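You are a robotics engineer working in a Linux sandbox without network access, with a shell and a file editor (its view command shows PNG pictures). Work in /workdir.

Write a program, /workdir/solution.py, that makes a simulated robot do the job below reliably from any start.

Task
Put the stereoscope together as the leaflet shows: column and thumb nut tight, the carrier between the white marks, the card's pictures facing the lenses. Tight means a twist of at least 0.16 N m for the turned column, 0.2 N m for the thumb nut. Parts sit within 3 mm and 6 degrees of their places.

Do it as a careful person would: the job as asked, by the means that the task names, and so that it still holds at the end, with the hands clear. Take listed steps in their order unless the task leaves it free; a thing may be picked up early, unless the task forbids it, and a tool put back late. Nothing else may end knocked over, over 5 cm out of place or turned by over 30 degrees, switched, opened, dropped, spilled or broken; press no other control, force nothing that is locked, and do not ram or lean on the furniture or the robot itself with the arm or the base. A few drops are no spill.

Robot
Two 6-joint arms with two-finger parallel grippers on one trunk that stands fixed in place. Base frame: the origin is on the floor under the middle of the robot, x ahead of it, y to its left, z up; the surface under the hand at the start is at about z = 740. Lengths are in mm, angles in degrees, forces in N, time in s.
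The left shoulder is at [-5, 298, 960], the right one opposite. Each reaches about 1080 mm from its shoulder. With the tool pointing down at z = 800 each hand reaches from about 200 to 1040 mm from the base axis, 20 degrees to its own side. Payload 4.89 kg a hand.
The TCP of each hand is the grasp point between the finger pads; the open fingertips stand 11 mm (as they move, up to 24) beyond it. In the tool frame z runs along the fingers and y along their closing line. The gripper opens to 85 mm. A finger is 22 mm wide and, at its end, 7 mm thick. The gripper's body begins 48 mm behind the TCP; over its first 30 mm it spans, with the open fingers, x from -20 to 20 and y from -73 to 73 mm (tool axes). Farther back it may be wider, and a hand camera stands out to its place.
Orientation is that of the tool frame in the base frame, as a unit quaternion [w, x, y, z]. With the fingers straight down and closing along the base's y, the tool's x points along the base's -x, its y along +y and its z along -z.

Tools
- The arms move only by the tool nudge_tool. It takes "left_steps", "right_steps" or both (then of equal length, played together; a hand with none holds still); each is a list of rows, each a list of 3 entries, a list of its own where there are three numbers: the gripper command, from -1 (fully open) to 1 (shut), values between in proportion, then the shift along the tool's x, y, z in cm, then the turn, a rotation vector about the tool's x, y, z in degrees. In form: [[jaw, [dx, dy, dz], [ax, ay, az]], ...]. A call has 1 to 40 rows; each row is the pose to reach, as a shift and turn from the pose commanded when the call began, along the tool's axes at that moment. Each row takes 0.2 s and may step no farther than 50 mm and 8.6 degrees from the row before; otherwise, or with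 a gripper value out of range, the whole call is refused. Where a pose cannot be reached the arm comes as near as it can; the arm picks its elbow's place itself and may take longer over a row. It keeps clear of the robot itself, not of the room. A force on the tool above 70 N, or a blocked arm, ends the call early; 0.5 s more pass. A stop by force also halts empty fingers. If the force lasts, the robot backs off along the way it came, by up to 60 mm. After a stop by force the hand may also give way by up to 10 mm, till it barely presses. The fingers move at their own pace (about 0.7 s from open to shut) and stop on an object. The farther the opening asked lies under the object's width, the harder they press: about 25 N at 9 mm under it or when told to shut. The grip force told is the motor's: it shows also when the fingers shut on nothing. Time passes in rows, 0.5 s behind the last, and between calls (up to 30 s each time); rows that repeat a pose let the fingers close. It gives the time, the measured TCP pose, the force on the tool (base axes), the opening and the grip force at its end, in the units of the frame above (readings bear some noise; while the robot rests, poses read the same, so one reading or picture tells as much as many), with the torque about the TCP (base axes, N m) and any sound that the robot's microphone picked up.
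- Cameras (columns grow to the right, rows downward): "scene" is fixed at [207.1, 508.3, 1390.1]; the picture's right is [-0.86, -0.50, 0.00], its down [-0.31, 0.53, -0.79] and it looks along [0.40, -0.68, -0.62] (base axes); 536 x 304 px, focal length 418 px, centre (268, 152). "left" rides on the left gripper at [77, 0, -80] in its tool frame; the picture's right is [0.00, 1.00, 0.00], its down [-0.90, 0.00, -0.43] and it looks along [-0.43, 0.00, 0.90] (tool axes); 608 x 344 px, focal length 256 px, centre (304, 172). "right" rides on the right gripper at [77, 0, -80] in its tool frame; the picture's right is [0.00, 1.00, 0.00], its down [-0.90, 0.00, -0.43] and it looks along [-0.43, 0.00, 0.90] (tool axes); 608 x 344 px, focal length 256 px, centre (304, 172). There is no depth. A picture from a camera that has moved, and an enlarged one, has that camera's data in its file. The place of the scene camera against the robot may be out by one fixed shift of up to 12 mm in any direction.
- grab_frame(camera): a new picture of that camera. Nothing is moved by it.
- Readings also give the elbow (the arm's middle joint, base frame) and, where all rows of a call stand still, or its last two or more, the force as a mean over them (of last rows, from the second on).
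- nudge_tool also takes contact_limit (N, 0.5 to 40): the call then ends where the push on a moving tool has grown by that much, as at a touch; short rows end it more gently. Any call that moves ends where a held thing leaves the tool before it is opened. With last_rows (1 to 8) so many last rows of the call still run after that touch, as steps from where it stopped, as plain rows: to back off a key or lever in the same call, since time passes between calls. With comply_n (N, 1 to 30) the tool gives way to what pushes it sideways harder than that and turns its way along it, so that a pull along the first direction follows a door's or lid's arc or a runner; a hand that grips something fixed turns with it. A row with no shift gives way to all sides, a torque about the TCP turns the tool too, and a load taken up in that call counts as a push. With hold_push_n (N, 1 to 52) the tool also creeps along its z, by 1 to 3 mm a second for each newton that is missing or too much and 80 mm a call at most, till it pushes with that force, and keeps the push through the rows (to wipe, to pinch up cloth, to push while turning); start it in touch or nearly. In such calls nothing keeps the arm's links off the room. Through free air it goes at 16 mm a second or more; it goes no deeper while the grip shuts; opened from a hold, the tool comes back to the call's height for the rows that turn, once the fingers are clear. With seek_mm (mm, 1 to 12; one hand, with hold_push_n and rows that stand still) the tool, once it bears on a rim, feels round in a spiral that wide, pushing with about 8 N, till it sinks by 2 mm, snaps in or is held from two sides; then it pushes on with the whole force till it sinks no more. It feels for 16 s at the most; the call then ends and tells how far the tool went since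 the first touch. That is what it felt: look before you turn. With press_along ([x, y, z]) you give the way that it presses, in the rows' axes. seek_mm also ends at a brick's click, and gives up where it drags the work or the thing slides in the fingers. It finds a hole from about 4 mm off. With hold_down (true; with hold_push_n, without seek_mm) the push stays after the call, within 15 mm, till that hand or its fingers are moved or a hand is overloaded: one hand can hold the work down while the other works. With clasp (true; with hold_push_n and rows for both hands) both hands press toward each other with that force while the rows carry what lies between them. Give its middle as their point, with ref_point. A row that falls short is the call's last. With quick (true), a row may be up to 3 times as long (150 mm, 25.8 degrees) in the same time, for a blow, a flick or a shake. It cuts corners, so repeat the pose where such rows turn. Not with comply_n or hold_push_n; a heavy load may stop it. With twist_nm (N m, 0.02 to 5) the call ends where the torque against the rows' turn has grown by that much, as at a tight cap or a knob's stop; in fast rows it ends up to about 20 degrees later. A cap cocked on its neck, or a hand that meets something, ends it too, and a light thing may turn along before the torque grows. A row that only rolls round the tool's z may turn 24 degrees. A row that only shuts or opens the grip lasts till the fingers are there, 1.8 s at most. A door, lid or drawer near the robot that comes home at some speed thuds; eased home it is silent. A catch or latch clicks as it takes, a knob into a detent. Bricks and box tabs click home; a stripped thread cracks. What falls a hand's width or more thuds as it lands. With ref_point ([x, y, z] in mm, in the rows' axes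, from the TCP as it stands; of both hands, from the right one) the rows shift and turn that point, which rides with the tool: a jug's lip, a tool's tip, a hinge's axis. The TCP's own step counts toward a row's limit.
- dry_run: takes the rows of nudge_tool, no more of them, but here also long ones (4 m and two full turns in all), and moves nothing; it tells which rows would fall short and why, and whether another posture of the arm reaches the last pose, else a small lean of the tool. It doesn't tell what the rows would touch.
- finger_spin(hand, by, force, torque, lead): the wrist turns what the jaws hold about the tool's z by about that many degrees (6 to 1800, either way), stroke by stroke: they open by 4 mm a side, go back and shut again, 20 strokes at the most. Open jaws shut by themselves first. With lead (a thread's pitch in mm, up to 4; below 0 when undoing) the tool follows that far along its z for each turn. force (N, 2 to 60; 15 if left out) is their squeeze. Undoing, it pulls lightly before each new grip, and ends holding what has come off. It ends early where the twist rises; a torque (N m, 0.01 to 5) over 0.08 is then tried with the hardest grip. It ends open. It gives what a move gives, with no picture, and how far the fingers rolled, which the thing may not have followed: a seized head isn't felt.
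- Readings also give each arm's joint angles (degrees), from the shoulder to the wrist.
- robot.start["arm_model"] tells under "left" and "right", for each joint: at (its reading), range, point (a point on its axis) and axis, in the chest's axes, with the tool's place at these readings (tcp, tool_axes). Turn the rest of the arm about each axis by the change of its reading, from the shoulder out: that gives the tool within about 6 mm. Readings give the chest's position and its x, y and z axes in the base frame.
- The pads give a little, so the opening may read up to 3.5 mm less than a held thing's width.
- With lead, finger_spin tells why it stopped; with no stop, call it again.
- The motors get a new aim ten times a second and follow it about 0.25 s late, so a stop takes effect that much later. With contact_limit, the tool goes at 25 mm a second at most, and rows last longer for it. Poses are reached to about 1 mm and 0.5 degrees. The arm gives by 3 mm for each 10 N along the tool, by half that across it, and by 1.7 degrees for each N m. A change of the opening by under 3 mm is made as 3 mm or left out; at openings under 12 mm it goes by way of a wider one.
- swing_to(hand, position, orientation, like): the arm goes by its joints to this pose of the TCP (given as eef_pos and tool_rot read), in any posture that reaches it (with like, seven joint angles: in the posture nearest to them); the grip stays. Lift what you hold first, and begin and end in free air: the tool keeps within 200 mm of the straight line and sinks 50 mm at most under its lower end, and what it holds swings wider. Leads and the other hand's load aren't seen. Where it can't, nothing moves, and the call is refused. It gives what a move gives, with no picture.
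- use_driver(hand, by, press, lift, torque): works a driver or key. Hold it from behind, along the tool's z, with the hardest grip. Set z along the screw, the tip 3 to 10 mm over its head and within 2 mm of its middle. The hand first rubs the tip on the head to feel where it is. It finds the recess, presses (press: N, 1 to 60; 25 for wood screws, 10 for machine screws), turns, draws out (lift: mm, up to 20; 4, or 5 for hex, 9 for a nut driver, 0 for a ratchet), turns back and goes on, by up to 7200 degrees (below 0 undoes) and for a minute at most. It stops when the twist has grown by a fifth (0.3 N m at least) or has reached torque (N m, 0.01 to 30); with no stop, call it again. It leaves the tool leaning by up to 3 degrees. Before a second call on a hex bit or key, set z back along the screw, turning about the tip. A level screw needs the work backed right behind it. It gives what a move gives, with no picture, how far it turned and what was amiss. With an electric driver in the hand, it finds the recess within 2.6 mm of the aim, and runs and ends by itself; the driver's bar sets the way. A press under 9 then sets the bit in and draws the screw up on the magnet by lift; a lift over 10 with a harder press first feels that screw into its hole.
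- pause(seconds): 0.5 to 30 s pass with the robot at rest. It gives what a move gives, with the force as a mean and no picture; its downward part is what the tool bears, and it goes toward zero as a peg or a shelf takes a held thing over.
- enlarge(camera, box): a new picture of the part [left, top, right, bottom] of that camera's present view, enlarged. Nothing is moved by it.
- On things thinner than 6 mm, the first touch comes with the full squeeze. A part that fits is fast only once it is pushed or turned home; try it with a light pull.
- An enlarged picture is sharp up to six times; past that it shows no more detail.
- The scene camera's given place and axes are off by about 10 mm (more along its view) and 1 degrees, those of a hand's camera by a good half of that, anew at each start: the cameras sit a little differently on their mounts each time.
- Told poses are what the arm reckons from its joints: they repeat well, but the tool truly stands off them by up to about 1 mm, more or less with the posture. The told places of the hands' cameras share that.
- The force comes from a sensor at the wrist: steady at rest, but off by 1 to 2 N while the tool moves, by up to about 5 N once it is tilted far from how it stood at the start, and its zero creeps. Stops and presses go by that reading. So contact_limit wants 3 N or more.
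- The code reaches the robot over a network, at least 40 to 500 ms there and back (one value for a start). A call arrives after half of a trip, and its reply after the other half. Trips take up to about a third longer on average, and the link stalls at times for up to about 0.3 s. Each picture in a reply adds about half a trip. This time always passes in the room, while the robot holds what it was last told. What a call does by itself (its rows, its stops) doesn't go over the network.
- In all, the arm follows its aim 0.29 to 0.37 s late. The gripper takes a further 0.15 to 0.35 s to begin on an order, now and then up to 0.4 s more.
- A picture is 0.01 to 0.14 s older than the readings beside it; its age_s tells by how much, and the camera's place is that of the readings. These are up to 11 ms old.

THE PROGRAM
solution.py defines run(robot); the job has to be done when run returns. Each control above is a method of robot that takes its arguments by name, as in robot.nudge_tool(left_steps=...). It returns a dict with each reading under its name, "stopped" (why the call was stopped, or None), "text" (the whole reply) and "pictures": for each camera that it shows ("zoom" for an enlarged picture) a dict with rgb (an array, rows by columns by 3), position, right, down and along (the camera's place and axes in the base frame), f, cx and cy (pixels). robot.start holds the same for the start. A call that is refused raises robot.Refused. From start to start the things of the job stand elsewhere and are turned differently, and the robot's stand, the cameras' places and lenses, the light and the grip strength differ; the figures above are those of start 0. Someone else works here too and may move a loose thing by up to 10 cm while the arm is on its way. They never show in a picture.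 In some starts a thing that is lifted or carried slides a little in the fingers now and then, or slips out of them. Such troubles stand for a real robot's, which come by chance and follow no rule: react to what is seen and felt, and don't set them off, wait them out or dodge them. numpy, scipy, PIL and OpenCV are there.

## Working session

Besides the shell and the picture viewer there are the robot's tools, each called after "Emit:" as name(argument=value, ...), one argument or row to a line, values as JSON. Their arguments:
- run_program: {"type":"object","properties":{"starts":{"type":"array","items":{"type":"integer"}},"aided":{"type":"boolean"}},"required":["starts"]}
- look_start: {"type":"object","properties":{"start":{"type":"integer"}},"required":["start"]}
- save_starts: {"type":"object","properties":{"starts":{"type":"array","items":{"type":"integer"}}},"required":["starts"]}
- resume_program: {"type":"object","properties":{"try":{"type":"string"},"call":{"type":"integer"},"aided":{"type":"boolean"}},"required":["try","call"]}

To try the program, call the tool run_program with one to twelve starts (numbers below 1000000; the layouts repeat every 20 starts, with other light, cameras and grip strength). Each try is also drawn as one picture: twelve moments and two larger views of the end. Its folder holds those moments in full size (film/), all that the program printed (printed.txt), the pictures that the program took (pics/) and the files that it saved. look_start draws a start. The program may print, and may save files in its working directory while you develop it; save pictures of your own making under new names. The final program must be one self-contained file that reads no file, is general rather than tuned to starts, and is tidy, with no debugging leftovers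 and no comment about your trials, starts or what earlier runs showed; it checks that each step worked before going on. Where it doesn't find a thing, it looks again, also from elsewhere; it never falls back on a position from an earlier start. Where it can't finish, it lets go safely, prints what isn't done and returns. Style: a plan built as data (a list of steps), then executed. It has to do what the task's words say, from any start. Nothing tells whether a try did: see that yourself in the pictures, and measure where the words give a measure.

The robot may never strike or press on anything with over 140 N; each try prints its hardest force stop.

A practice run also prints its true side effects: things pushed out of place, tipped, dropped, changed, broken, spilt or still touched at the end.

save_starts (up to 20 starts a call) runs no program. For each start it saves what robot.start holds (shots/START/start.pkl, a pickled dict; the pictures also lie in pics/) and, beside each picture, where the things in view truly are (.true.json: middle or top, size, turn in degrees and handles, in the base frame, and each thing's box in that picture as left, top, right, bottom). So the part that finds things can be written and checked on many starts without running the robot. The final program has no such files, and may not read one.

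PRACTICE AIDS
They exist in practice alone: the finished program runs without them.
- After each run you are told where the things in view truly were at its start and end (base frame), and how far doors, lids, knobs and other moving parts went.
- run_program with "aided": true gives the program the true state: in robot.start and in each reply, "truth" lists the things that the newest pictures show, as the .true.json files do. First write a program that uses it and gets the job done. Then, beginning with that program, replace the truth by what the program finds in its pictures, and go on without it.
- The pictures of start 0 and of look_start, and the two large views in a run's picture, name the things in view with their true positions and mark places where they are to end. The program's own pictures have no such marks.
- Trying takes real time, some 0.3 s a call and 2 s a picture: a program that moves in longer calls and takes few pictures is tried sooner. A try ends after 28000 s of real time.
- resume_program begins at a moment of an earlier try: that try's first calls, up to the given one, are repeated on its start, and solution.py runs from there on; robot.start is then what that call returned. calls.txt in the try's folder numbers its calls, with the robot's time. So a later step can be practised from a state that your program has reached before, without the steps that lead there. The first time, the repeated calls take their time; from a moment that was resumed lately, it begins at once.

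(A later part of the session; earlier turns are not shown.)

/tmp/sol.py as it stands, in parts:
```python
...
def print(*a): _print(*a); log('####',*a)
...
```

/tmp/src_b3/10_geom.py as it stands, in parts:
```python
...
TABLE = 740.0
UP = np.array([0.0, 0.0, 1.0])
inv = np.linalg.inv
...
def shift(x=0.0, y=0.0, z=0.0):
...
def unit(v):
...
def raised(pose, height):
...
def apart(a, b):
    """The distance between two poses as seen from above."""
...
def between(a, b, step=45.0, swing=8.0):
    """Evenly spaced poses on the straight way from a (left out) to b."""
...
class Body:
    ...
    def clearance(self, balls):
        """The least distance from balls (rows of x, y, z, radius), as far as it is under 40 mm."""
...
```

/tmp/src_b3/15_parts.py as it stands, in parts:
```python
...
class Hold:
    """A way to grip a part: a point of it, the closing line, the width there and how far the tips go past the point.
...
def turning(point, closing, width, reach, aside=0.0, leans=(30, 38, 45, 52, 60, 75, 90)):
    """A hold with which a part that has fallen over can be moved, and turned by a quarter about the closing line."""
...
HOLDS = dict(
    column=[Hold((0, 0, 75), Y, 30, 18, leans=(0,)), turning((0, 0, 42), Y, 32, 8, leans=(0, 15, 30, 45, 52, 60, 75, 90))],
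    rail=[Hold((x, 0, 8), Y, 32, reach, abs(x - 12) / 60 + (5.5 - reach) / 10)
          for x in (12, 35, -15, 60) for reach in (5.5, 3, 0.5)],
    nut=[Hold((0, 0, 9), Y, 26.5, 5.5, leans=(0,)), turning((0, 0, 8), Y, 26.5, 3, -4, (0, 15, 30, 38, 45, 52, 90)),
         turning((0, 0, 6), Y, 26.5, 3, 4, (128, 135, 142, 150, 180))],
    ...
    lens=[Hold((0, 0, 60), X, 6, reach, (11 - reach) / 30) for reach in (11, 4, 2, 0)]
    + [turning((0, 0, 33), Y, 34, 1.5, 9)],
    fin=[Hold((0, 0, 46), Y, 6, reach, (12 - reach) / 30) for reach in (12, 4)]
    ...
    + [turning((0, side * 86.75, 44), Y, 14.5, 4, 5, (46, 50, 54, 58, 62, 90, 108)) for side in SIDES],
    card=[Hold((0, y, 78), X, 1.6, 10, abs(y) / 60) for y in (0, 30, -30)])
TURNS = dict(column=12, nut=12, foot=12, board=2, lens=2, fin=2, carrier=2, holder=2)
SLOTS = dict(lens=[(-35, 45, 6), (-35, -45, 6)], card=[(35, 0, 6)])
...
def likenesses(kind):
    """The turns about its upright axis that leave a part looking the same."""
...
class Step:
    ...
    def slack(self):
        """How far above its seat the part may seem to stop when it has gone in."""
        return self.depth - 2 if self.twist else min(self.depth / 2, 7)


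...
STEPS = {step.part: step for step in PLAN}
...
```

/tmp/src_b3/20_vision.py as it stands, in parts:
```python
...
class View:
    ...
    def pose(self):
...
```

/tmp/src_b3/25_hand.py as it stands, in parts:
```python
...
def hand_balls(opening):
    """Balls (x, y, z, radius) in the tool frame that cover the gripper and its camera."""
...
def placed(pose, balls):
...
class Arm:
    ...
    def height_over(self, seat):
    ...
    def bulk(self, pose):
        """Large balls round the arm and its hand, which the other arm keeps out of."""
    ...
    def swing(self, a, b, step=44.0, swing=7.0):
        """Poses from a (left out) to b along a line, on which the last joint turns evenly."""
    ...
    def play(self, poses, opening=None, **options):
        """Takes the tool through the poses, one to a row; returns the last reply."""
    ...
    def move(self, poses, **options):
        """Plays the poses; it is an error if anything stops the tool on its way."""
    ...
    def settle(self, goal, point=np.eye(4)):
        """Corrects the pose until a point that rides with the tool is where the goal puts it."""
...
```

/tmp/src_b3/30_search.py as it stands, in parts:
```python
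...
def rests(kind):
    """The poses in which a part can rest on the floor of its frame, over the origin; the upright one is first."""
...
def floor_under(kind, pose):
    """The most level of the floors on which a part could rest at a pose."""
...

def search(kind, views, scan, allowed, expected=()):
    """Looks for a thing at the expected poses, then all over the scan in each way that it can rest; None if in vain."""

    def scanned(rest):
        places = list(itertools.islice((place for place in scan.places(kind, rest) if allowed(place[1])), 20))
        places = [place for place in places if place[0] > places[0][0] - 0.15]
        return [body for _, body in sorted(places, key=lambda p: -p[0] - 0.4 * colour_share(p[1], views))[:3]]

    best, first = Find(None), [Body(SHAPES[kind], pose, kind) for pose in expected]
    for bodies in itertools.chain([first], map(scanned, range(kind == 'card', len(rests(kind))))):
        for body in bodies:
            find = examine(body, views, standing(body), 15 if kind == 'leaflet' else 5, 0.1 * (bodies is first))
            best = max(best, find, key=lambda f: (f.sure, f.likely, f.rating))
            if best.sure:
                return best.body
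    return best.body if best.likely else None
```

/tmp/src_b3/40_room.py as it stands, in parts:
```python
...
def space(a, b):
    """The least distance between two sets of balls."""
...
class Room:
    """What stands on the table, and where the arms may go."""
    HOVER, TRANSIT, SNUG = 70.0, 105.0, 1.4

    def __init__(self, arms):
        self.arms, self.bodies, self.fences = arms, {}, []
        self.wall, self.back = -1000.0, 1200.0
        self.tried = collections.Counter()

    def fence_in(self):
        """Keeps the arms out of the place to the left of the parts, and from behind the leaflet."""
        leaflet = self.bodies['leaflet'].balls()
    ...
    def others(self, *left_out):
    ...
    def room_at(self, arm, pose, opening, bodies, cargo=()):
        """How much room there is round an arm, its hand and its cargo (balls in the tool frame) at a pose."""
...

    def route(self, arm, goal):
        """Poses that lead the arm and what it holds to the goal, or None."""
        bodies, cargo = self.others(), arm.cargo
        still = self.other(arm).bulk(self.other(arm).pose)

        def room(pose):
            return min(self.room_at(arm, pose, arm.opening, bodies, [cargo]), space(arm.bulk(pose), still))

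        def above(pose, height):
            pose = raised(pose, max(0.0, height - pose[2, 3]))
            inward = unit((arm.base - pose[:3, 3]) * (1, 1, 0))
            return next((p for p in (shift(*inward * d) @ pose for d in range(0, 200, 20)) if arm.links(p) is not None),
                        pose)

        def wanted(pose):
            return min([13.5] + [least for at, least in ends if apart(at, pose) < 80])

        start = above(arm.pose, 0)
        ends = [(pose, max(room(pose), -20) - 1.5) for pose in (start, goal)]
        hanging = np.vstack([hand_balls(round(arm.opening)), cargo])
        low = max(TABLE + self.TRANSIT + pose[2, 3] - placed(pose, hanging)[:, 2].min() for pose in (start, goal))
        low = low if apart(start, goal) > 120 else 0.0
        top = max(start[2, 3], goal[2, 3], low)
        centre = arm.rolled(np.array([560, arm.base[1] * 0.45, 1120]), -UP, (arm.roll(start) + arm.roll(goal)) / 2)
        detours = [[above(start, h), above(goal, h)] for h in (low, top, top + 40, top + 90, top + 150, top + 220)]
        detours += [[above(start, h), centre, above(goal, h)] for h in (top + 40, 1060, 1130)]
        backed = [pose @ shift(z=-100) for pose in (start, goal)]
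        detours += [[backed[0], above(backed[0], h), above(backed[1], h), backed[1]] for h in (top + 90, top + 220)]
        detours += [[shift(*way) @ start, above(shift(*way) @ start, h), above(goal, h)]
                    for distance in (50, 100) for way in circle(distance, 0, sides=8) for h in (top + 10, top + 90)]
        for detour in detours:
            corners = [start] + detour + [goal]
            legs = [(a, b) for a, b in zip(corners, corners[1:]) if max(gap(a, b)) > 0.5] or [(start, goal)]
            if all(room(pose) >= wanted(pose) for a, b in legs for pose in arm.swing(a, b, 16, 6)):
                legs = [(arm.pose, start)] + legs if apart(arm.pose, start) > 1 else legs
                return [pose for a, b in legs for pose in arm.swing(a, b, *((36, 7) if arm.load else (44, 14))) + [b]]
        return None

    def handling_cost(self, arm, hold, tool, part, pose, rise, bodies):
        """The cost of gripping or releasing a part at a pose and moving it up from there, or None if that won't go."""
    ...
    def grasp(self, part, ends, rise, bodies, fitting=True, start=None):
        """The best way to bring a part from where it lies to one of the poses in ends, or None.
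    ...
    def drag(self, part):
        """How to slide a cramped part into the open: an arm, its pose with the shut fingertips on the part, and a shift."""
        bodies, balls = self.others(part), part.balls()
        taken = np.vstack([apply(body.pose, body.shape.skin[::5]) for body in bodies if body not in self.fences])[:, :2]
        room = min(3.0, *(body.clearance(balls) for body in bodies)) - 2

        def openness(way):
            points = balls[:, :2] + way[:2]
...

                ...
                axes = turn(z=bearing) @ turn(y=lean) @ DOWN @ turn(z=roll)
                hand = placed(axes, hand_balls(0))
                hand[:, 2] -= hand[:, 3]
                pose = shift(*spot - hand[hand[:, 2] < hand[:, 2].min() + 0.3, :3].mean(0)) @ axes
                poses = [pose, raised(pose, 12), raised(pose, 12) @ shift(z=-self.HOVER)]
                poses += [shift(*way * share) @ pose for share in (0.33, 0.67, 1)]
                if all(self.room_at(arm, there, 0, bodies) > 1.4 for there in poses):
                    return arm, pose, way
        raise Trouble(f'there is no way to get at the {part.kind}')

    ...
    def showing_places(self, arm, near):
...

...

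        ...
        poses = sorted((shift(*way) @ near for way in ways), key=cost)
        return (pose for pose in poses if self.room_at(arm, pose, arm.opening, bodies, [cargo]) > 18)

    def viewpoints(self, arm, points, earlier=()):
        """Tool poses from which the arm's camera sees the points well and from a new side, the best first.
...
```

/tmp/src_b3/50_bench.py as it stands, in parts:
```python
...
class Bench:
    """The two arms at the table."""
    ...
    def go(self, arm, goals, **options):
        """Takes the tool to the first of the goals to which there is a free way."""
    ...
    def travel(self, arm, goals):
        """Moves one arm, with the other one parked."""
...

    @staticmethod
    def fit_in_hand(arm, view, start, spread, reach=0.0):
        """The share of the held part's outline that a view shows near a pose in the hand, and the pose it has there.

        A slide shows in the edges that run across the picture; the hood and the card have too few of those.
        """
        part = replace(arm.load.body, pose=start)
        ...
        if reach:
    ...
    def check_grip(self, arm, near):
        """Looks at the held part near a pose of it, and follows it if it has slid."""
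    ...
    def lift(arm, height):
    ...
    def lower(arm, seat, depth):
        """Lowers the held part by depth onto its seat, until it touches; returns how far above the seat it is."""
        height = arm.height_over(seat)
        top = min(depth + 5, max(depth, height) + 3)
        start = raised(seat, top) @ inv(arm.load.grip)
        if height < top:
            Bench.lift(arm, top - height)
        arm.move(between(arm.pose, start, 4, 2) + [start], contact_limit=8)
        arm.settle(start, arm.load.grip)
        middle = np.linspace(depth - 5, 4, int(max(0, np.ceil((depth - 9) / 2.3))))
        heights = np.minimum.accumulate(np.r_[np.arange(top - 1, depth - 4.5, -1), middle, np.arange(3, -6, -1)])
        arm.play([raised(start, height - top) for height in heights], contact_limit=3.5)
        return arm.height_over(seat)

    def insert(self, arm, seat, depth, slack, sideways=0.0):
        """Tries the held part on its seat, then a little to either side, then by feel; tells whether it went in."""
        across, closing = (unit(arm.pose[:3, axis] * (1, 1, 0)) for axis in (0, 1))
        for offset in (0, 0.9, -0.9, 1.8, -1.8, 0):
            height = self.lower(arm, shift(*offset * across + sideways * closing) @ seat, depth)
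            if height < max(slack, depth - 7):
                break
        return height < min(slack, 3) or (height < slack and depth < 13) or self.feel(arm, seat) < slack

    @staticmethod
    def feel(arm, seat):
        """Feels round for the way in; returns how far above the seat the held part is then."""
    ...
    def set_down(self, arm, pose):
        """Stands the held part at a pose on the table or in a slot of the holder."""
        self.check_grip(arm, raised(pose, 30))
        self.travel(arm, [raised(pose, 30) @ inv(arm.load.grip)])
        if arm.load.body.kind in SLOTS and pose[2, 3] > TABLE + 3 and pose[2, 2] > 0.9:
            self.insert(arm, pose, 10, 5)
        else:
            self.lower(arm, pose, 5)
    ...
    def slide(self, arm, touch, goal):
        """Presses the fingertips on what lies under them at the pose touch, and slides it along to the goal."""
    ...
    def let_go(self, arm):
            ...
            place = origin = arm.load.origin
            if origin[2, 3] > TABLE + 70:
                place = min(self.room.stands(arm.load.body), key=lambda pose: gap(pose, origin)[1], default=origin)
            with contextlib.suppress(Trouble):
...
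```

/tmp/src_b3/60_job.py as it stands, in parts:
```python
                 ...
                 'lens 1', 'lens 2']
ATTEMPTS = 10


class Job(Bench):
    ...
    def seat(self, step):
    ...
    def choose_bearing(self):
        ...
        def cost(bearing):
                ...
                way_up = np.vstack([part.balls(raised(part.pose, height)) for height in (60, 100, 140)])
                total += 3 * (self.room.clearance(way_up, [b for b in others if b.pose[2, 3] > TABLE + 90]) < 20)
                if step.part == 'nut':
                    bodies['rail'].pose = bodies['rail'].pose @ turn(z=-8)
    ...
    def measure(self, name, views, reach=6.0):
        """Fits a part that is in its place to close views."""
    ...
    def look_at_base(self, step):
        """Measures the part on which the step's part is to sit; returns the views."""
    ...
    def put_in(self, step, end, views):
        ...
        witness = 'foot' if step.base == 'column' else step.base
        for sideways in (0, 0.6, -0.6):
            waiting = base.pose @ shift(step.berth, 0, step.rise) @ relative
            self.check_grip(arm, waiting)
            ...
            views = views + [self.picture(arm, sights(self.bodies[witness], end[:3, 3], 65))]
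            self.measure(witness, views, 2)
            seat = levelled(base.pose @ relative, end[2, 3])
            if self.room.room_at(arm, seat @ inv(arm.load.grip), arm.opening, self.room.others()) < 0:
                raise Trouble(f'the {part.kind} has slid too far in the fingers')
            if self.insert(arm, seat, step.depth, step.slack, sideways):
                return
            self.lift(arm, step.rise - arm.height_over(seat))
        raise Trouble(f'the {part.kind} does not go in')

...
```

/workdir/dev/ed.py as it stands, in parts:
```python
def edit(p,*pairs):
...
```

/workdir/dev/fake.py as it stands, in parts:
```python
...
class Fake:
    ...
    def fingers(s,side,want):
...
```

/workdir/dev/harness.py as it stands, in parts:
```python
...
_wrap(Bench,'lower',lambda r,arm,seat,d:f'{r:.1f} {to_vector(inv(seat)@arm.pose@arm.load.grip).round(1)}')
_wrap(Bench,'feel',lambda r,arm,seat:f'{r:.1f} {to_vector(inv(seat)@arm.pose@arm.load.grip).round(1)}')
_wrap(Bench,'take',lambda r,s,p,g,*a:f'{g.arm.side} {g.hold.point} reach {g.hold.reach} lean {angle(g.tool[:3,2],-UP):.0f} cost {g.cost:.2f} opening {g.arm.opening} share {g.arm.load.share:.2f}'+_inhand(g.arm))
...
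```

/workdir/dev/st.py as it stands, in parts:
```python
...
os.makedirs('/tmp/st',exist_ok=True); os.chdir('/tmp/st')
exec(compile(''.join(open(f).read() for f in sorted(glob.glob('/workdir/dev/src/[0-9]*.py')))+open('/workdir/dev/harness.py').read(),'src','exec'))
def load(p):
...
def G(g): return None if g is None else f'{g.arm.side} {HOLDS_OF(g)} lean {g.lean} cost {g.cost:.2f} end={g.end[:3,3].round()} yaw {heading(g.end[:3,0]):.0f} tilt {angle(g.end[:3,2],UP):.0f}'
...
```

```bash
cd /workdir; cat > /tmp/d1.py <<'EOF'
exec(open('/workdir/dev/st.py').read())
for f in ['state_275_lens1','state_298_lens1']:
    j=load(f'/workdir/runs/033_start68/{f}.pkl'); step=STEPS['lens 1']; part=j.bodies['lens 1']; r=j.room; others=r.others(part)
    print(G(r.grasp(part,[j.seat(step)],step.rise,others)))
    for hold in HOLDS['lens'][:2]:
      for lean in (0,12,-12,24,-24):
        tool=hold.tool(lean,1)
        print(hold.reach,lean,[[None if (c:=r.handling_cost(j.right,hold,tool,part,p@t,step.rise,others)) is None else round(c,2) for t in likenesses('lens')] for p in (part.pose,j.seat(step))])
    hold=HOLDS['lens'][0]
    for t in likenesses('lens'):
        at=part.pose@t@hold.tool(0,1)
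        for there,op in ((at,hold.approach),(at@shift(z=-35),hold.approach),(at@shift(z=-70),hold.approach),(raised(at,34),6),(raised(at,68),6)):
            hand=placed(there,hand_balls(op)); print({k:round(b.clearance(hand),1) for k,b in j.bodies.items() if b.clearance(hand)<12})
EOF
python3 /tmp/d1.py
```

```text
None
11 0 [[None, None], [np.float64(0.22), np.float64(0.48)]]
11 12 [[None, None], [None, None]]
11 -12 [[None, None], [None, None]]
11 24 [[None, None], [None, None]]
11 -24 [[None, None], [None, None]]
4 0 [[None, None], [np.float64(0.13), np.float64(0.39)]]
4 12 [[None, None], [np.float64(0.35), np.float64(0.6)]]
4 -12 [[None, None], [np.float64(0.38), np.float64(0.65)]]
4 24 [[None, None], [np.float64(0.52), np.float64(0.77)]]
4 -24 [[None, None], [np.float64(0.57), np.float64(0.87)]]
{'hood': np.float64(5.3), 'board': np.float64(-11.7), 'lens 1': np.float64(7.0)}
{'hood': np.float64(8.1), 'board': np.float64(-11.7)}
{}
{'hood': np.float64(7.7), 'board': np.float64(-11.7)}
{}
{'hood': np.float64(0.8), 'board': np.float64(8.9), 'lens 1': np.float64(7.0)}
{'hood': np.float64(11.2), 'board': np.float64(8.9)}
{}
{'hood': np.float64(10.6), 'board': np.float64(8.9)}
{}
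right ((0, 0, 60), 11) lean 0 cost 0.53 end=[ 699. -226.  892.] yaw 35 tilt 0
11 0 [[None, np.float64(0.31)], [np.float64(0.22), np.float64(0.48)]]
11 12 [[None, None], [None, None]]
11 -12 [[None, None], [None, None]]
11 24 [[None, None], [None, None]]
11 -24 [[None, None], [None, None]]
4 0 [[None, np.float64(0.29)], [np.float64(0.13), np.float64(0.39)]]
4 12 [[None, None], [np.float64(0.35), np.float64(0.6)]]
4 -12 [[None, None], [np.float64(0.38), np.float64(0.65)]]
4 24 [[None, None], [np.float64(0.52), np.float64(0.77)]]
4 -24 [[None, None], [np.float64(0.57), np.float64(0.87)]]
{'hood': np.float64(6.7), 'board': np.float64(-10.2), 'lens 1': np.float64(7.0)}
{'hood': np.float64(9.4), 'board': np.float64(-10.2)}
{}
{'hood': np.float64(9.1), 'board': np.float64(-10.2)}
{}
{'hood': np.float64(1.8), 'board': np.float64(8.9), 'lens 1': np.float64(7.0)}
{'board': np.float64(8.9)}
{}
{'hood': np.float64(11.5), 'board': np.float64(8.9)}
{}
```

```bash
cd /workdir; cat > /tmp/p10.py <<'EOF'
exec(open('/workdir/dev/ed.py').read())
edit('15_parts.py',
'''        """How far above its seat the part may seem to stop when it has gone in."""
        return self.depth - 2 if self.twist else min(self.depth / 2, 7)
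''','''        """How far above its seat the part may seem to stop when it has gone in, on its thread or after a slide."""
        return self.depth - (2 if self.twist else 3 if self.depth < 30 else 13)
''',
'''    + [turning((0, 0, 33), Y, 34, 1.5, 9)],''',
'''    + [turning((0, 0, 33), Y, 34, 1.5, 9), turning((0, 0, 56), Y, 34, 8, leans=(0, 15, 30))],''',
'''    card=[Hold((0, y, 78), X, 1.6, 10, abs(y) / 60) for y in (0, 30, -30)])''',
'''    card=[Hold((0, y, 78), X, 1.6, reach, abs(y) / 60 + (20 - reach) / 30) for y in (0, 30, -30) for reach in (20, 10)])''')
edit('40_room.py',
'''    HOVER, TRANSIT, SNUG = 70.0, 105.0, 1.4
''','''    HOVER, TRANSIT, SNUG, SAG = 70.0, 105.0, 1.4, 25.0
''',
'''    def route(self, arm, goal):
''','''    def room_below(self, arm, pose, bodies):
        """How much room would be left round the arm's load at a pose if it slid down in the fingers."""
        return self.clearance(placed(raised(pose, -self.SAG), arm.cargo), bodies) if arm.load else 40.0

    def route(self, arm, goal):
''',
'''            return min(self.room_at(arm, pose, arm.opening, bodies, [cargo]), space(arm.bulk(pose), still))
''','''            return np.array([self.room_at(arm, pose, arm.opening, bodies, [cargo]), space(arm.bulk(pose), still),
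                             self.room_below(arm, pose, bodies)])
''',
'''            return min([13.5] + [least for at, least in ends if apart(at, pose) < 80])
''','''            return np.min([(13.5, 13.5, 3)] + [least for at, least in ends if apart(at, pose) < 80], 0)
''',
'''        ends = [(pose, max(room(pose), -20) - 1.5) for pose in (start, goal)]
''','''        ends = [(pose, np.maximum(room(pose), (-20, -20, -50)) - 1.5) for pose in (start, goal)]
''',
'''            if all(room(pose) >= wanted(pose) for a, b in legs for pose in arm.swing(a, b, 16, 6)):
''','''            if all((room(pose) >= wanted(pose)).all() for a, b in legs for pose in arm.swing(a, b, 16, 6)):
''',
'''        return (pose for pose in poses if self.room_at(arm, pose, arm.opening, bodies, [cargo]) > 18)
''','''        return (pose for pose in poses if self.room_at(arm, pose, arm.opening, bodies, [cargo]) > 18
                and self.room_below(arm, pose, bodies) > 5)
''',
'''                hand = placed(axes, hand_balls(0))
                hand[:, 2] -= hand[:, 3]
                pose = shift(*spot - hand[hand[:, 2] < hand[:, 2].min() + 0.3, :3].mean(0)) @ axes
''','''                tips = placed(axes, hand_balls(0)[hand_balls(0)[:, 3] == 1])[:, :3] - UP
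                pose = shift(*spot - tips[tips[:, 2] < tips[:, 2].min() + 0.3].mean(0)) @ axes
''',
'''                if all(self.room_at(arm, there, 0, bodies) > 1.4 for there in poses):
''','''                if (part.clearance(placed(raised(pose, 3), hand_balls(0))) > 0
                        and all(self.room_at(arm, there, 0, bodies) > self.SNUG for there in poses)):
''',
'''        room = min(3.0, *(body.clearance(balls) for body in bodies)) - 2
''','''        room = np.clip(min(body.clearance(balls) for body in bodies), -1, 3) - 2
''')
edit('50_bench.py',
'''        if height < top:
            Bench.lift(arm, top - height)
        arm.move(between(arm.pose, start, 4, 2) + [start], contact_limit=8)
        arm.settle(start, arm.load.grip)
        middle = np.linspace(depth - 5, 4, int(max(0, np.ceil((depth - 9) / 2.3))))
        heights = np.minimum.accumulate(np.r_[np.arange(top - 1, depth - 4.5, -1), middle, np.arange(3, -6, -1)])
        arm.play([raised(start, height - top) for height in heights], contact_limit=3.5)
        return arm.height_over(seat)

    def insert(self, arm, seat, depth, slack, sideways=0.0):
        """Tries the held part on its seat, then a little to either side, then by feel; tells whether it went in."""
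        across, closing = (unit(arm.pose[:3, axis] * (1, 1, 0)) for axis in (0, 1))
        for offset in (0, 0.9, -0.9, 1.8, -1.8, 0):
            height = self.lower(arm, shift(*offset * across + sideways * closing) @ seat, depth)
            if height < max(slack, depth - 7):
                break
        return height < min(slack, 3) or (height < slack and depth < 13) or self.feel(arm, seat) < slack
''','''        if height < top:
            Bench.lift(arm, top - height)
        over = raised(start, max(0.0, height - top))
        if not arm.play(between(arm.pose, over, 4, 2) + between(over, start, 3) + [start], contact_limit=5)['stopped']:
            arm.settle(start, arm.load.grip)
            middle = np.linspace(depth - 5, 4, int(max(0, np.ceil((depth - 9) / 2.3))))
            heights = np.minimum.accumulate(np.r_[np.arange(top - 1, depth - 4.5, -1), middle, np.arange(3, -6, -1)])
            arm.play([raised(start, height - top) for height in heights], contact_limit=3.5)
        return arm.height_over(seat)

    def insert(self, arm, seat, depth, slack, offsets):
        """Tries the held part at offsets from its seat, across and along the closing line; tells whether it went in."""
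        axes, highest = unit(arm.pose[:3, :2].T * (1, 1, 0)), 0.0
        for offset in offsets:
            height = self.lower(arm, shift(*offset @ axes) @ seat, depth)
            if height < max(slack, highest - 0.8 * depth):
                return True
            highest = max(highest, height)
        return False
''',
'''        top = min(depth + 5, max(depth, height) + 3)
''','''        top = depth + 5 if height > depth + 13 else max(depth, height) + 3
''',
'''        self.check_grip(arm, raised(pose, 30))
        self.travel(arm, [raised(pose, 30) @ inv(arm.load.grip)])
        if arm.load.body.kind in SLOTS and pose[2, 3] > TABLE + 3 and pose[2, 2] > 0.9:
            self.insert(arm, pose, 10, 5)
''','''        self.check_grip(arm, raised(pose, 30))
        self.go(arm, [raised(pose, 40) @ inv(arm.load.grip)], contact_limit=6)
        if arm.load.body.kind == 'card':
            self.insert(arm, pose, 10, 7, [(0, 0.7 * k) for k in (0, 1, -1, 2, -2, 3, -3, 4, -4, 0)])
''',
'''            if origin[2, 3] > TABLE + 70:
''','''            if floor_under(arm.load.body.kind, origin)[2, 3] > TABLE + 3:
''')
edit('60_job.py',
'''ATTEMPTS = 10
''','''# Rounds of offsets at which a part is tried on its seat; its grip and its base are looked at before each round.
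TRIALS = [[(0, 0)], [(0, 0), (0.9, 0), (-0.9, 0), (0, 0.7), (0, -0.7)], [(0, 0), (1.8, 0), (-1.8, 0), (0, 1.4), (0, -1.4)],
          [(1, 1), (-1, -1), (1, -1), (-1, 1), (0, 0)]]
ATTEMPTS = 10
''',
'''        for sideways in (0, 0.6, -0.6):
''','''        for trial, offsets in enumerate(TRIALS):
''',
'''            self.measure(witness, views, 2)
            seat =''','''            try:
                self.measure(witness, views, 2)
            except Trouble:
                views = self.look_at_base(step)
                continue
            seat =''',
'''            if self.insert(arm, seat, step.depth, step.slack, sideways):
                return
            self.lift(arm, step.rise - arm.height_over(seat))
''','''            if self.insert(arm, seat, step.depth, step.slack, offsets):
                return
            if witness == 'foot' and trial > 1 and self.feel(arm, seat) < step.slack:
                return
            self.lift(arm, step.rise - min(step.depth, arm.height_over(seat)) + step.depth)
''',
'''                total += 3 * (self.room.clearance(way_up, [b for b in others if b.pose[2, 3] > TABLE + 90]) < 20)
''','''                aloft = [body for body in others if body.pose[2, 3] > TABLE + 90]
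                total += 3 * (self.room.clearance(way_up, aloft) < 20)
                if grasp and aloft:
                    hand = placed(grasp.start @ grasp.tool, hand_balls(grasp.hold.approach))
                    total += max(0.0, 20 - min(body.clearance(hand) for body in aloft)) / 10
''')
EOF
python3 /tmp/p10.py; grep -n "def lower" -A22 dev/src/50_bench.py
```

```text
172:    def lower(arm, seat, depth):
173-        """Lowers the held part by depth onto its seat, until it touches; returns how far above the seat it is."""
174-        height = arm.height_over(seat)
175-        top = depth + 5 if height > depth + 13 else max(depth, height) + 3
176-        start = raised(seat, top) @ inv(arm.load.grip)
177-        if height < top:
178-            Bench.lift(arm, top - height)
179-        over = raised(start, max(0.0, height - top))
180-        if not arm.play(between(arm.pose, over, 4, 2) + between(over, start, 3) + [start], contact_limit=5)['stopped']:
181-            arm.settle(start, arm.load.grip)
182-            middle = np.linspace(depth - 5, 4, int(max(0, np.ceil((depth - 9) / 2.3))))
183-            heights = np.minimum.accumulate(np.r_[np.arange(top - 1, depth - 4.5, -1), middle, np.arange(3, -6, -1)])
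184-            arm.play([raised(start, height - top) for height in heights], contact_limit=3.5)
185-        return arm.height_over(seat)
186-
187-    def insert(self, arm, seat, depth, slack, offsets):
188-        """Tries the held part at offsets from its seat, across and along the closing line; tells whether it went in."""
189-        axes, highest = unit(arm.pose[:3, :2].T * (1, 1, 0)), 0.0
190-        for offset in offsets:
191-            height = self.lower(arm, shift(*offset @ axes) @ seat, depth)
192-            if height < max(slack, highest - 0.8 * depth):
193-                return True
194-            highest = max(highest, height)
```

```bash
cd /workdir; cat > /tmp/p11.py <<'EOF'
exec(open('/workdir/dev/ed.py').read())
edit('50_bench.py',
'''        height = arm.height_over(seat)
        top = depth + 5 if height > depth + 13 else max(depth, height) + 3
        start = raised(seat, top) @ inv(arm.load.grip)
        if height < top:
            Bench.lift(arm, top - height)
        over = raised(start, max(0.0, height - top))
''','''        top = depth + 5
        start = raised(seat, top) @ inv(arm.load.grip)
        over = raised(start, max(0.0, arm.height_over(seat) - top))
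''',
'''            highest = max(highest, height)
        return False
''','''            highest = max(highest, height)
            self.lift(arm, depth + 5)
        return False
''',
'''    @staticmethod
    def feel(arm, seat):
        """Feels round for the way in; returns how far above the seat the held part is then."""
        arm.play([arm.pose] * 2, hold_push_n=6, seek_mm=3, press_along=(-UP @ arm.pose[:3, :3]).tolist())
        return arm.height_over(seat)
''','''    def feel(self, arm, seat, depth, slack):
        """Feels round for the way onto a stud; tells whether the held part went on."""
        self.lower(arm, seat, depth)
        arm.play([arm.pose] * 2, hold_push_n=6, seek_mm=3, press_along=(-UP @ arm.pose[:3, :3]).tolist())
        if arm.height_over(seat) < slack:
            return True
        self.lift(arm, depth + 5)
        return False
''')
edit('60_job.py',
'''            if witness == 'foot' and trial > 1 and self.feel(arm, seat) < step.slack:
                return
            self.lift(arm, step.rise - min(step.depth, arm.height_over(seat)) + step.depth)
''','''            if witness == 'foot' and trial > 1 and self.feel(arm, seat, step.depth, step.slack):
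                return
''')
edit('/workdir/dev/harness.py',"lambda r,arm,seat:f'{r:.1f} {to_vector","lambda r,s,arm,seat,*a:f'{r} {to_vector")
edit('30_search.py',
'''def search(kind, views, scan, allowed, expected=()):
    """Looks for a thing at the expected poses, then all over the scan in each way that it can rest; None if in vain."""

    def scanned(rest):
''','''def search(kind, views, scans, allowed, expected=()):
    """Looks for a thing at the expected poses, then all over the scans in each way that it can rest; None if in vain."""

    def scanned(rest, scan):
''',
'''    for bodies in itertools.chain([first], map(scanned, range(kind == 'card', len(rests(kind))))):
''','''    ways = itertools.product(range(kind == 'card', len(rests(kind))), scans)
    for bodies in itertools.chain([first], itertools.starmap(scanned, ways)):
''')
EOF
python3 /tmp/p11.py; cat dev/fake.py
```

```text
"""Kinematic stand-in for the robot (development only). usage: fake.py layout [options]"""
import sys,os,pickle,json,runpy,time,glob
import numpy as np, cv2
from scipy.spatial.transform import Rotation
G={}; exec(compile(''.join(open(f).read() for f in sorted(glob.glob('/workdir/dev/src/[12]*.py'))),'fakesrc','exec'),G); globals().update({k:v for k,v in G.items() if not k.startswith('__')})
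NAMES={'leaflet':'leaflet','iron foot':'foot','slide rail':'rail','eye hood':'hood','lens board':'board','framed lens':'lens','dividing fin':'fin','card carrier':'carrier','stereo card':'card','turned column':'column','thumb nut':'nut','slotted holder':'holder'}
BACK={v:k for k,v in NAMES.items()}
COL=dict(wood=(72,50,38),brass=(100,78,33),iron=(52,48,48),steel=(190,190,190),tin=(175,170,165),felt=(105,60,58),pasteboard=(120,102,78),beech=(125,100,70),paper=(180,172,165),pad=(28,28,28))
def layout(s):
    T={}
    for f in glob.glob(f'/workdir/shots/{s%20}/pics/000_*.true.json'):
        for t in json.load(open(f))['things']: T[(t['name'],tuple(t['centre']))]=t
    f=f'/workdir/dev/truth{s%20}.json'
    if os.path.exists(f):
        for t in json.load(open(f)): T[(t['name'],tuple(t['centre']))]=t
    out=[]
    for t in T.values():
        if t['name'] in NAMES:
            k=NAMES[t['name']]; sh=SHAPES[k]; P=shift(*t['centre'])@turn(z=t['yaw']+(90 if k in('holder','leaflet') else 0))
            if t['tilt']>45: P=P@turn(y=t['tilt'])
            P=P@shift(*-sh.middle); low=apply(P,sh.corners)[:,2].min()
            out.append(Body(sh,shift(z=(746 if k in('lens','card') else 740)-low)@P,k))
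    ks=[b.kind for b in out]
    if 'holder' not in ks: out.append(Body(SHAPES['holder'],out[ks.index('card')].pose@shift(-35,0,-6),'holder'))
    if 'leaflet' not in ks:
        r=out[ks.index('rail')].pose[:3,3]; out.append(Body(SHAPES['leaflet'],shift(max(r[0]+45,870),-230,740),'leaflet'))
    return out
class Fake:
    class Refused(Exception): pass
    def __init__(s,n,events=()):
        s.rng=np.random.default_rng(n); s.bodies=layout(n); st=pickle.load(open(f'/workdir/shots/{n%20}/start.pkl','rb'))
        s.wall={4:-625,6:-625,12:-625,5:-675,17:-675}.get(n%20,-575); s.t=0; s.pressed=None; s.calls=0; s.pics=0; s.events=list(events); s.fixed={}; s.turned={}; s.warn=set()
        s.start=st; link=Link(s); s.arms={k:Arm(link,k) for k in('left','right')}
        s.pose={k:a.pose for k,a in s.arms.items()}; s.open=dict(left=85.,right=85.); s.held=dict(left=None,right=None); s.grip={}; s.tz=0
        s.mount={k:from_vector(s.rng.normal(size=6)*[3,3,3,.3,.3,.3]) for k in s.pose}
        pics={k:s.render(k) for k in s.pose}; s.start=dict(st,**s.reply()); s.start['pictures']=dict(st['pictures'],**pics)
    def reply(s,stopped=None,**k):
        s.calls+=1; s.t+=0.5; r=dict(stopped=stopped,text=str(stopped or ''),time_s=round(s.t,1),pictures={})
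        for a,p in s.pose.items():
            x,y,z,w=Rotation.from_matrix(p[:3,:3]).as_quat()
            r.update({a+'_eef_pos':p[:3,3].round(1).tolist(),a+'_tool_rot':np.round([w,x,y,z],3).tolist(),a+'_opening':round(s.open[a],1),a+'_wrist_force':[0,0,0],a+'_mean force':[0,0,0],a+'_ft_torque':[0,0,s.tz]})
        r['truth']=[dict(name=BACK[b.kind],centre=b.middle.round().tolist(),tilt=round(angle(b.pose[:3,2],UP)),yaw=round(heading(b.pose[:3,1])-90-(90 if b.kind in('holder','leaflet') else 0))) for b in s.bodies]
        r.update(k); return r
    def render(s,side,box=None):
        p0=s.start['pictures'][side]; f,c=p0['f'],np.array([304.,172.])
        if box: z=608/(box[2]-box[0]); f,c=f*z,(c-box[:2])*z
        told=s.pose[side]@CAMERA; cam=told@s.mount[side]; back=inv(cam); S=2
        im=np.zeros((344*S,608*S,3),np.uint8); im[:]=(112,114,116)
        def draw(pts,col):
            L=apply(back,pts)
            if (L[:,2]<5).any():
                out=[]
                for a,b in zip(L,np.roll(L,-1,0)):
                    if a[2]>=5: out.append(a)
                    if (a[2]>=5)!=(b[2]>=5): out.append(a+(b-a)*(5-a[2])/(b[2]-a[2]))
                if len(out)<3: return
                L=np.array(out)
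            px=np.clip((c+f*L[:,:2]/L[:,2:])*S-.5,-1e5,1e5); cv2.fillConvexPoly(im,np.rint(px*16).astype(np.int32),tuple(map(float,col)),8,4)
        draw(np.array([(0,s.wall,740),(1400,s.wall,740),(1400,s.wall,1800),(0,s.wall,1800)]),(78,92,75))
        items=[]; h=s.open[side]/2; tip=fingertip(2*h)
        fingers=Body(type('S',(),dict(pieces=[p for p in pad_pieces(h,tip)])),s.pose[side])
        for b in s.bodies+[fingers]:
            eye=apply(inv(b.pose),cam[:3,3])
            for p in b.shape.pieces:
                top=apply(b.pose,p.points)[:,2]
                items.append(((round(top.min()/2)+(999 if b is s.held[side] else 0),-norm(p.middle-eye)) if b is not fingers else (top.min()/2+(0 if s.held[side] is not None else 99),0),b,p,eye))
        for _,b,p,eye in sorted(items,key=lambda i:i[0]):
            for t,n in zip(p.triangles,p.normals):
                if n@(eye-t[0])>0:
                    col=np.array(COL[p.material],float)
                    draw(apply(b.pose,t),np.clip(col*(0.8+0.38*(b.pose[:3,:3]@n)@unit(np.array([-.4,.3,.8]))),0,255))
            if b.kind=='card' and eye[0]<-1: draw(apply(b.pose,[(-.8,-80,13),(-.8,80,13),(-.8,80,33),(-.8,-80,33)]),(18,22,28))
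            if b.kind=='rail' and p is b.shape.pieces[0] and eye[2]>12:
                for x in(80,120): draw(apply(b.pose,[(x-1,-15,12),(x+1,-15,12),(x+1,15,12),(x-1,15,12)]),(230,230,230))
                draw(apply(b.pose,circle(4.5,12)),(20,15,10))
        im=cv2.resize(im,(608,344),interpolation=cv2.INTER_AREA).astype(float)+s.rng.normal(0,2,(344,608,3)); s.pics+=1
        return dict(rgb=np.clip(im,0,255).astype(np.uint8),position=told[:3,3].tolist(),right=told[:3,0].tolist(),down=told[:3,1].tolist(),along=told[:3,2].tolist(),f=f,cx=c[0],cy=c[1])
    def grab_frame(s,camera): return s.reply(pictures={camera:s.render(camera)})
    def enlarge(s,camera,box):
        assert 0<=box[0]<box[2]<=608 and 0<=box[1]<box[3]<=344,box
        return s.reply(pictures={'zoom':s.render(camera,box)})
    def pause(s,seconds): s.t+=seconds; return s.reply()
    def seats(s,part):
        for st in PLAN:
            if st.part.split()[0]==part.kind:
                for b in s.bodies:
                    if b.kind==st.base: yield st,b,b.pose@shift(*st.seat)
    def floor(s,part,pose,slack=1.0):
        """how far the part is above what stops it"""
        for st,b,seat in s.seats(part):
            d=norm((pose-seat)[:2,3]); h=pose[2,3]-seat[2,3]
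            if d<12 and -20<h<st.depth+30 and pose[2,2]>.98:
                if d>slack and h>st.depth-1.6: return h-st.depth,None
                return h-(max(0,3.6-s.turned.get(part.kind,0)/288) if st.twist else 0),(st,b,seat)
        return apply(pose,part.shape.corners)[:,2].min()-740,None
    def say(s,m):
        if m not in s.warn: s.warn.add(m); print('FAKE:',m,'call',s.calls)
    def nudge_tool(s,left_steps=None,right_steps=None,contact_limit=None,quick=False,hold_push_n=None,seek_mm=None,twist_nm=None,ref_point=(0,0,0),press_along=None,**k):
        side='left' if left_steps else 'right'; rows=left_steps or right_steps; json.dumps(rows); assert not k,k
        if not 1<=len(rows)<=40: raise s.Refused('rows')
        o=s.pose[side]; ref=shift(*ref_point); poses=[o@ref@from_vector(np.r_[np.array(r[1])*10,r[2]])@inv(ref) for r in rows]
        for a,b,r in zip([o]+poses,poses,rows):
            v=to_vector(inv(a)@b); m=3 if quick else 1
            if norm(v[:3])>50*m or norm(v[3:])>(max(24,8.6*m) if norm(v[3:5])<.01 else 8.6*m) or abs(r[0])>1: raise s.Refused(f'step {v}')
        stopped=None; s.t+=0.5; drop=0
        for p,r in zip(poses,rows):
            s.t+=0.2; part=s.held[side]; p=shift(z=-drop)@p; was=s.pose[side]
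            if abs(s.arms[side].roll(p))>175: s.say('roll limit'); break
            if part is not None:
                h,on=s.floor(part,p@s.grip[side],4 if seek_mm else 3 if hold_push_n else 1)
                if on and (h<on[0].depth-2 or seek_mm):
                    d=(on[2]-p@s.grip[side])[:2,3]; p=shift(*d)@p
                if (hold_push_n or (h<.5 and norm(np.array(r[1]))==0)) and on and on[0].twist:
                    dz=to_vector(inv(was)@p)[5]; s.turned[part.kind]=s.turned.get(part.kind,0)+dz; s.tz=round(.03+max(0,s.turned[part.kind]-1037)*.013,2)
                    if twist_nm and s.tz>twist_nm: stopped='the torque grew by the amount asked'
                if h<0 or hold_push_n:
                    p=shift(z=-h)@p; drop+=h
                    if contact_limit: stopped='the force on the tool changed by as much as was asked'
                    elif h<-2 and not hold_push_n: s.say(f'{part.kind} pressed by {h:.1f}')
                part.pose=p@s.grip[side]
                for b in s.bodies:
                    if b is not part and not(on or any(b is q for _,q,_ in s.seats(part))) and b.kind!='holder' and norm(b.middle-part.middle)<b.shape.radius+part.shape.radius:
                        if b.shape.distance(apply(inv(b.pose)@part.pose,part.shape.skin[::7])).min()<-.7: s.say(f'{part.kind} hits {b.kind}')
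            elif hold_push_n:
                if s.pressed: s.pressed.pose=p@inv(was)@s.pressed.pose
            else: s.pressed=None
            s.pose[side]=p; want=42.5*(1-r[0])
            if abs(want-s.open[side])>1: s.fingers(side,want)
            balls=placed(p,hand_balls(round(s.open[side]))); L=s.arms[side].links(p)
            if L is None: s.say('beyond the joints')
            else: balls=np.vstack([balls,L])
            if (balls[:,2]-balls[:,3]).min()<739.5: s.say('hand hits table')
            if (balls[:,1]-balls[:,3]).min()<s.wall: s.say('arm hits wall')
            for b in s.bodies:
                if contact_limit==3 and part is None and b.clearance(balls)<.5:
                    s.pressed=b; stopped='the force on the tool changed by as much as was asked'; print('FAKE presses on',b.kind)
                elif b is not s.held[side] and b.clearance(balls)<-1.2:
                    s.say(f'hand hits {b.kind}')
                    if contact_limit: stopped='the force on the tool changed by as much as was asked'
            for e in list(s.events):
                m=e(s,side)
                if m: s.events.remove(e); stopped=m if isinstance(m,str) else stopped
            if stopped: break
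        if seek_mm: stopped='it sank and bears again'; s.t+=3
        if not stopped and s.held[side] is None: s.pose[side]=s.pose[side]@from_vector(s.rng.normal(size=6)*[.25,.25,.2,.03,.03,.03])
        return s.reply(stopped)
    def fingers(s,side,want):
        p=s.pose[side]; part=s.held[side]
        if part is not None:
            if want>s.open[side]:
                s.held[side]=None; s.open[side]=want; s.tz=0; s.t+=1; h,on=s.floor(part,part.pose,3)
                if h>6: s.say(f'{part.kind} let go {h:.0f} above its rest')
                part.pose=shift(z=-h)@part.pose
                if on: part.pose=shift(*on[2][:2,3],part.pose[2,3])@turn(z=heading(part.pose[:3,0])); s.fixed[id(part)]=on[0].part
            return
        s.t+=1
        if want<s.open[side]:
            tip=fingertip(min(s.open[side],want+20))
            def inside(b):
                q=apply(inv(p)@b.pose,np.vstack([b.shape.skin,b.shape.at])); return q[(abs(q[:,0])<11)&(q[:,2]<tip)&(q[:,2]>tip-37)&(abs(q[:,1])<s.open[side]/2+.5)]
            for b,q in sorted(((b,inside(b)) for b in s.bodies),key=lambda r:-np.ptp(r[1][:,1]) if len(r[1])>3 else 0):
                if len(q)>3 and np.ptp(q[:,1])>want:
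                    if b.kind not in('nut','column'):
                        ax=max([sg*b.pose[:3,i] for i in range(3) for sg in SIDES],key=lambda a:a@p[:3,1]); c=apply(p,q.mean(0))
                        b.pose=shift(*c)@frame(axes=Rotation.align_vectors([p[:3,1]],[ax])[0].as_matrix())@shift(*-c)@b.pose; q=inside(b)
                    b.pose=p@shift(y=-(q[:,1].max()+q[:,1].min())/2)@inv(p)@b.pose
                    s.held[side],s.grip[side],s.open[side]=b,inv(p)@b.pose,max(1.9,np.ptp(q[:,1])-1); s.fixed.pop(id(b),0); return
        s.open[side]=want
def pad_pieces(h,tip):
    for sd in SIDES:
        yield Piece([(a*x,sd*y,z) for a in SIDES for y in (h+.1,h+6.9) for x,z in [(10.85,tip-37),(10.85,tip-3),(9.95,tip-.9),(7.85,tip)]],'pad')
if __name__=='__main__':
    os.makedirs(f'/tmp/fake{sys.argv[1]}',exist_ok=True); os.chdir(f'/tmp/fake{sys.argv[1]}')
    ev=[]
    if len(sys.argv)>3:
        exec(open('/workdir/dev/events.py').read()); ev=[eval(a) for a in sys.argv[3:]]
    r=Fake(int(sys.argv[1]),ev); t=time.time()
    try: runpy.run_path(sys.argv[2])['run'](r)
    finally: print('FAKE END',sys.argv[1],'placed',len(r.fixed),'sim',round(r.t),'calls',r.calls,'pics',r.pics,'cpu',round(time.time()-t),sorted(r.warn))
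```

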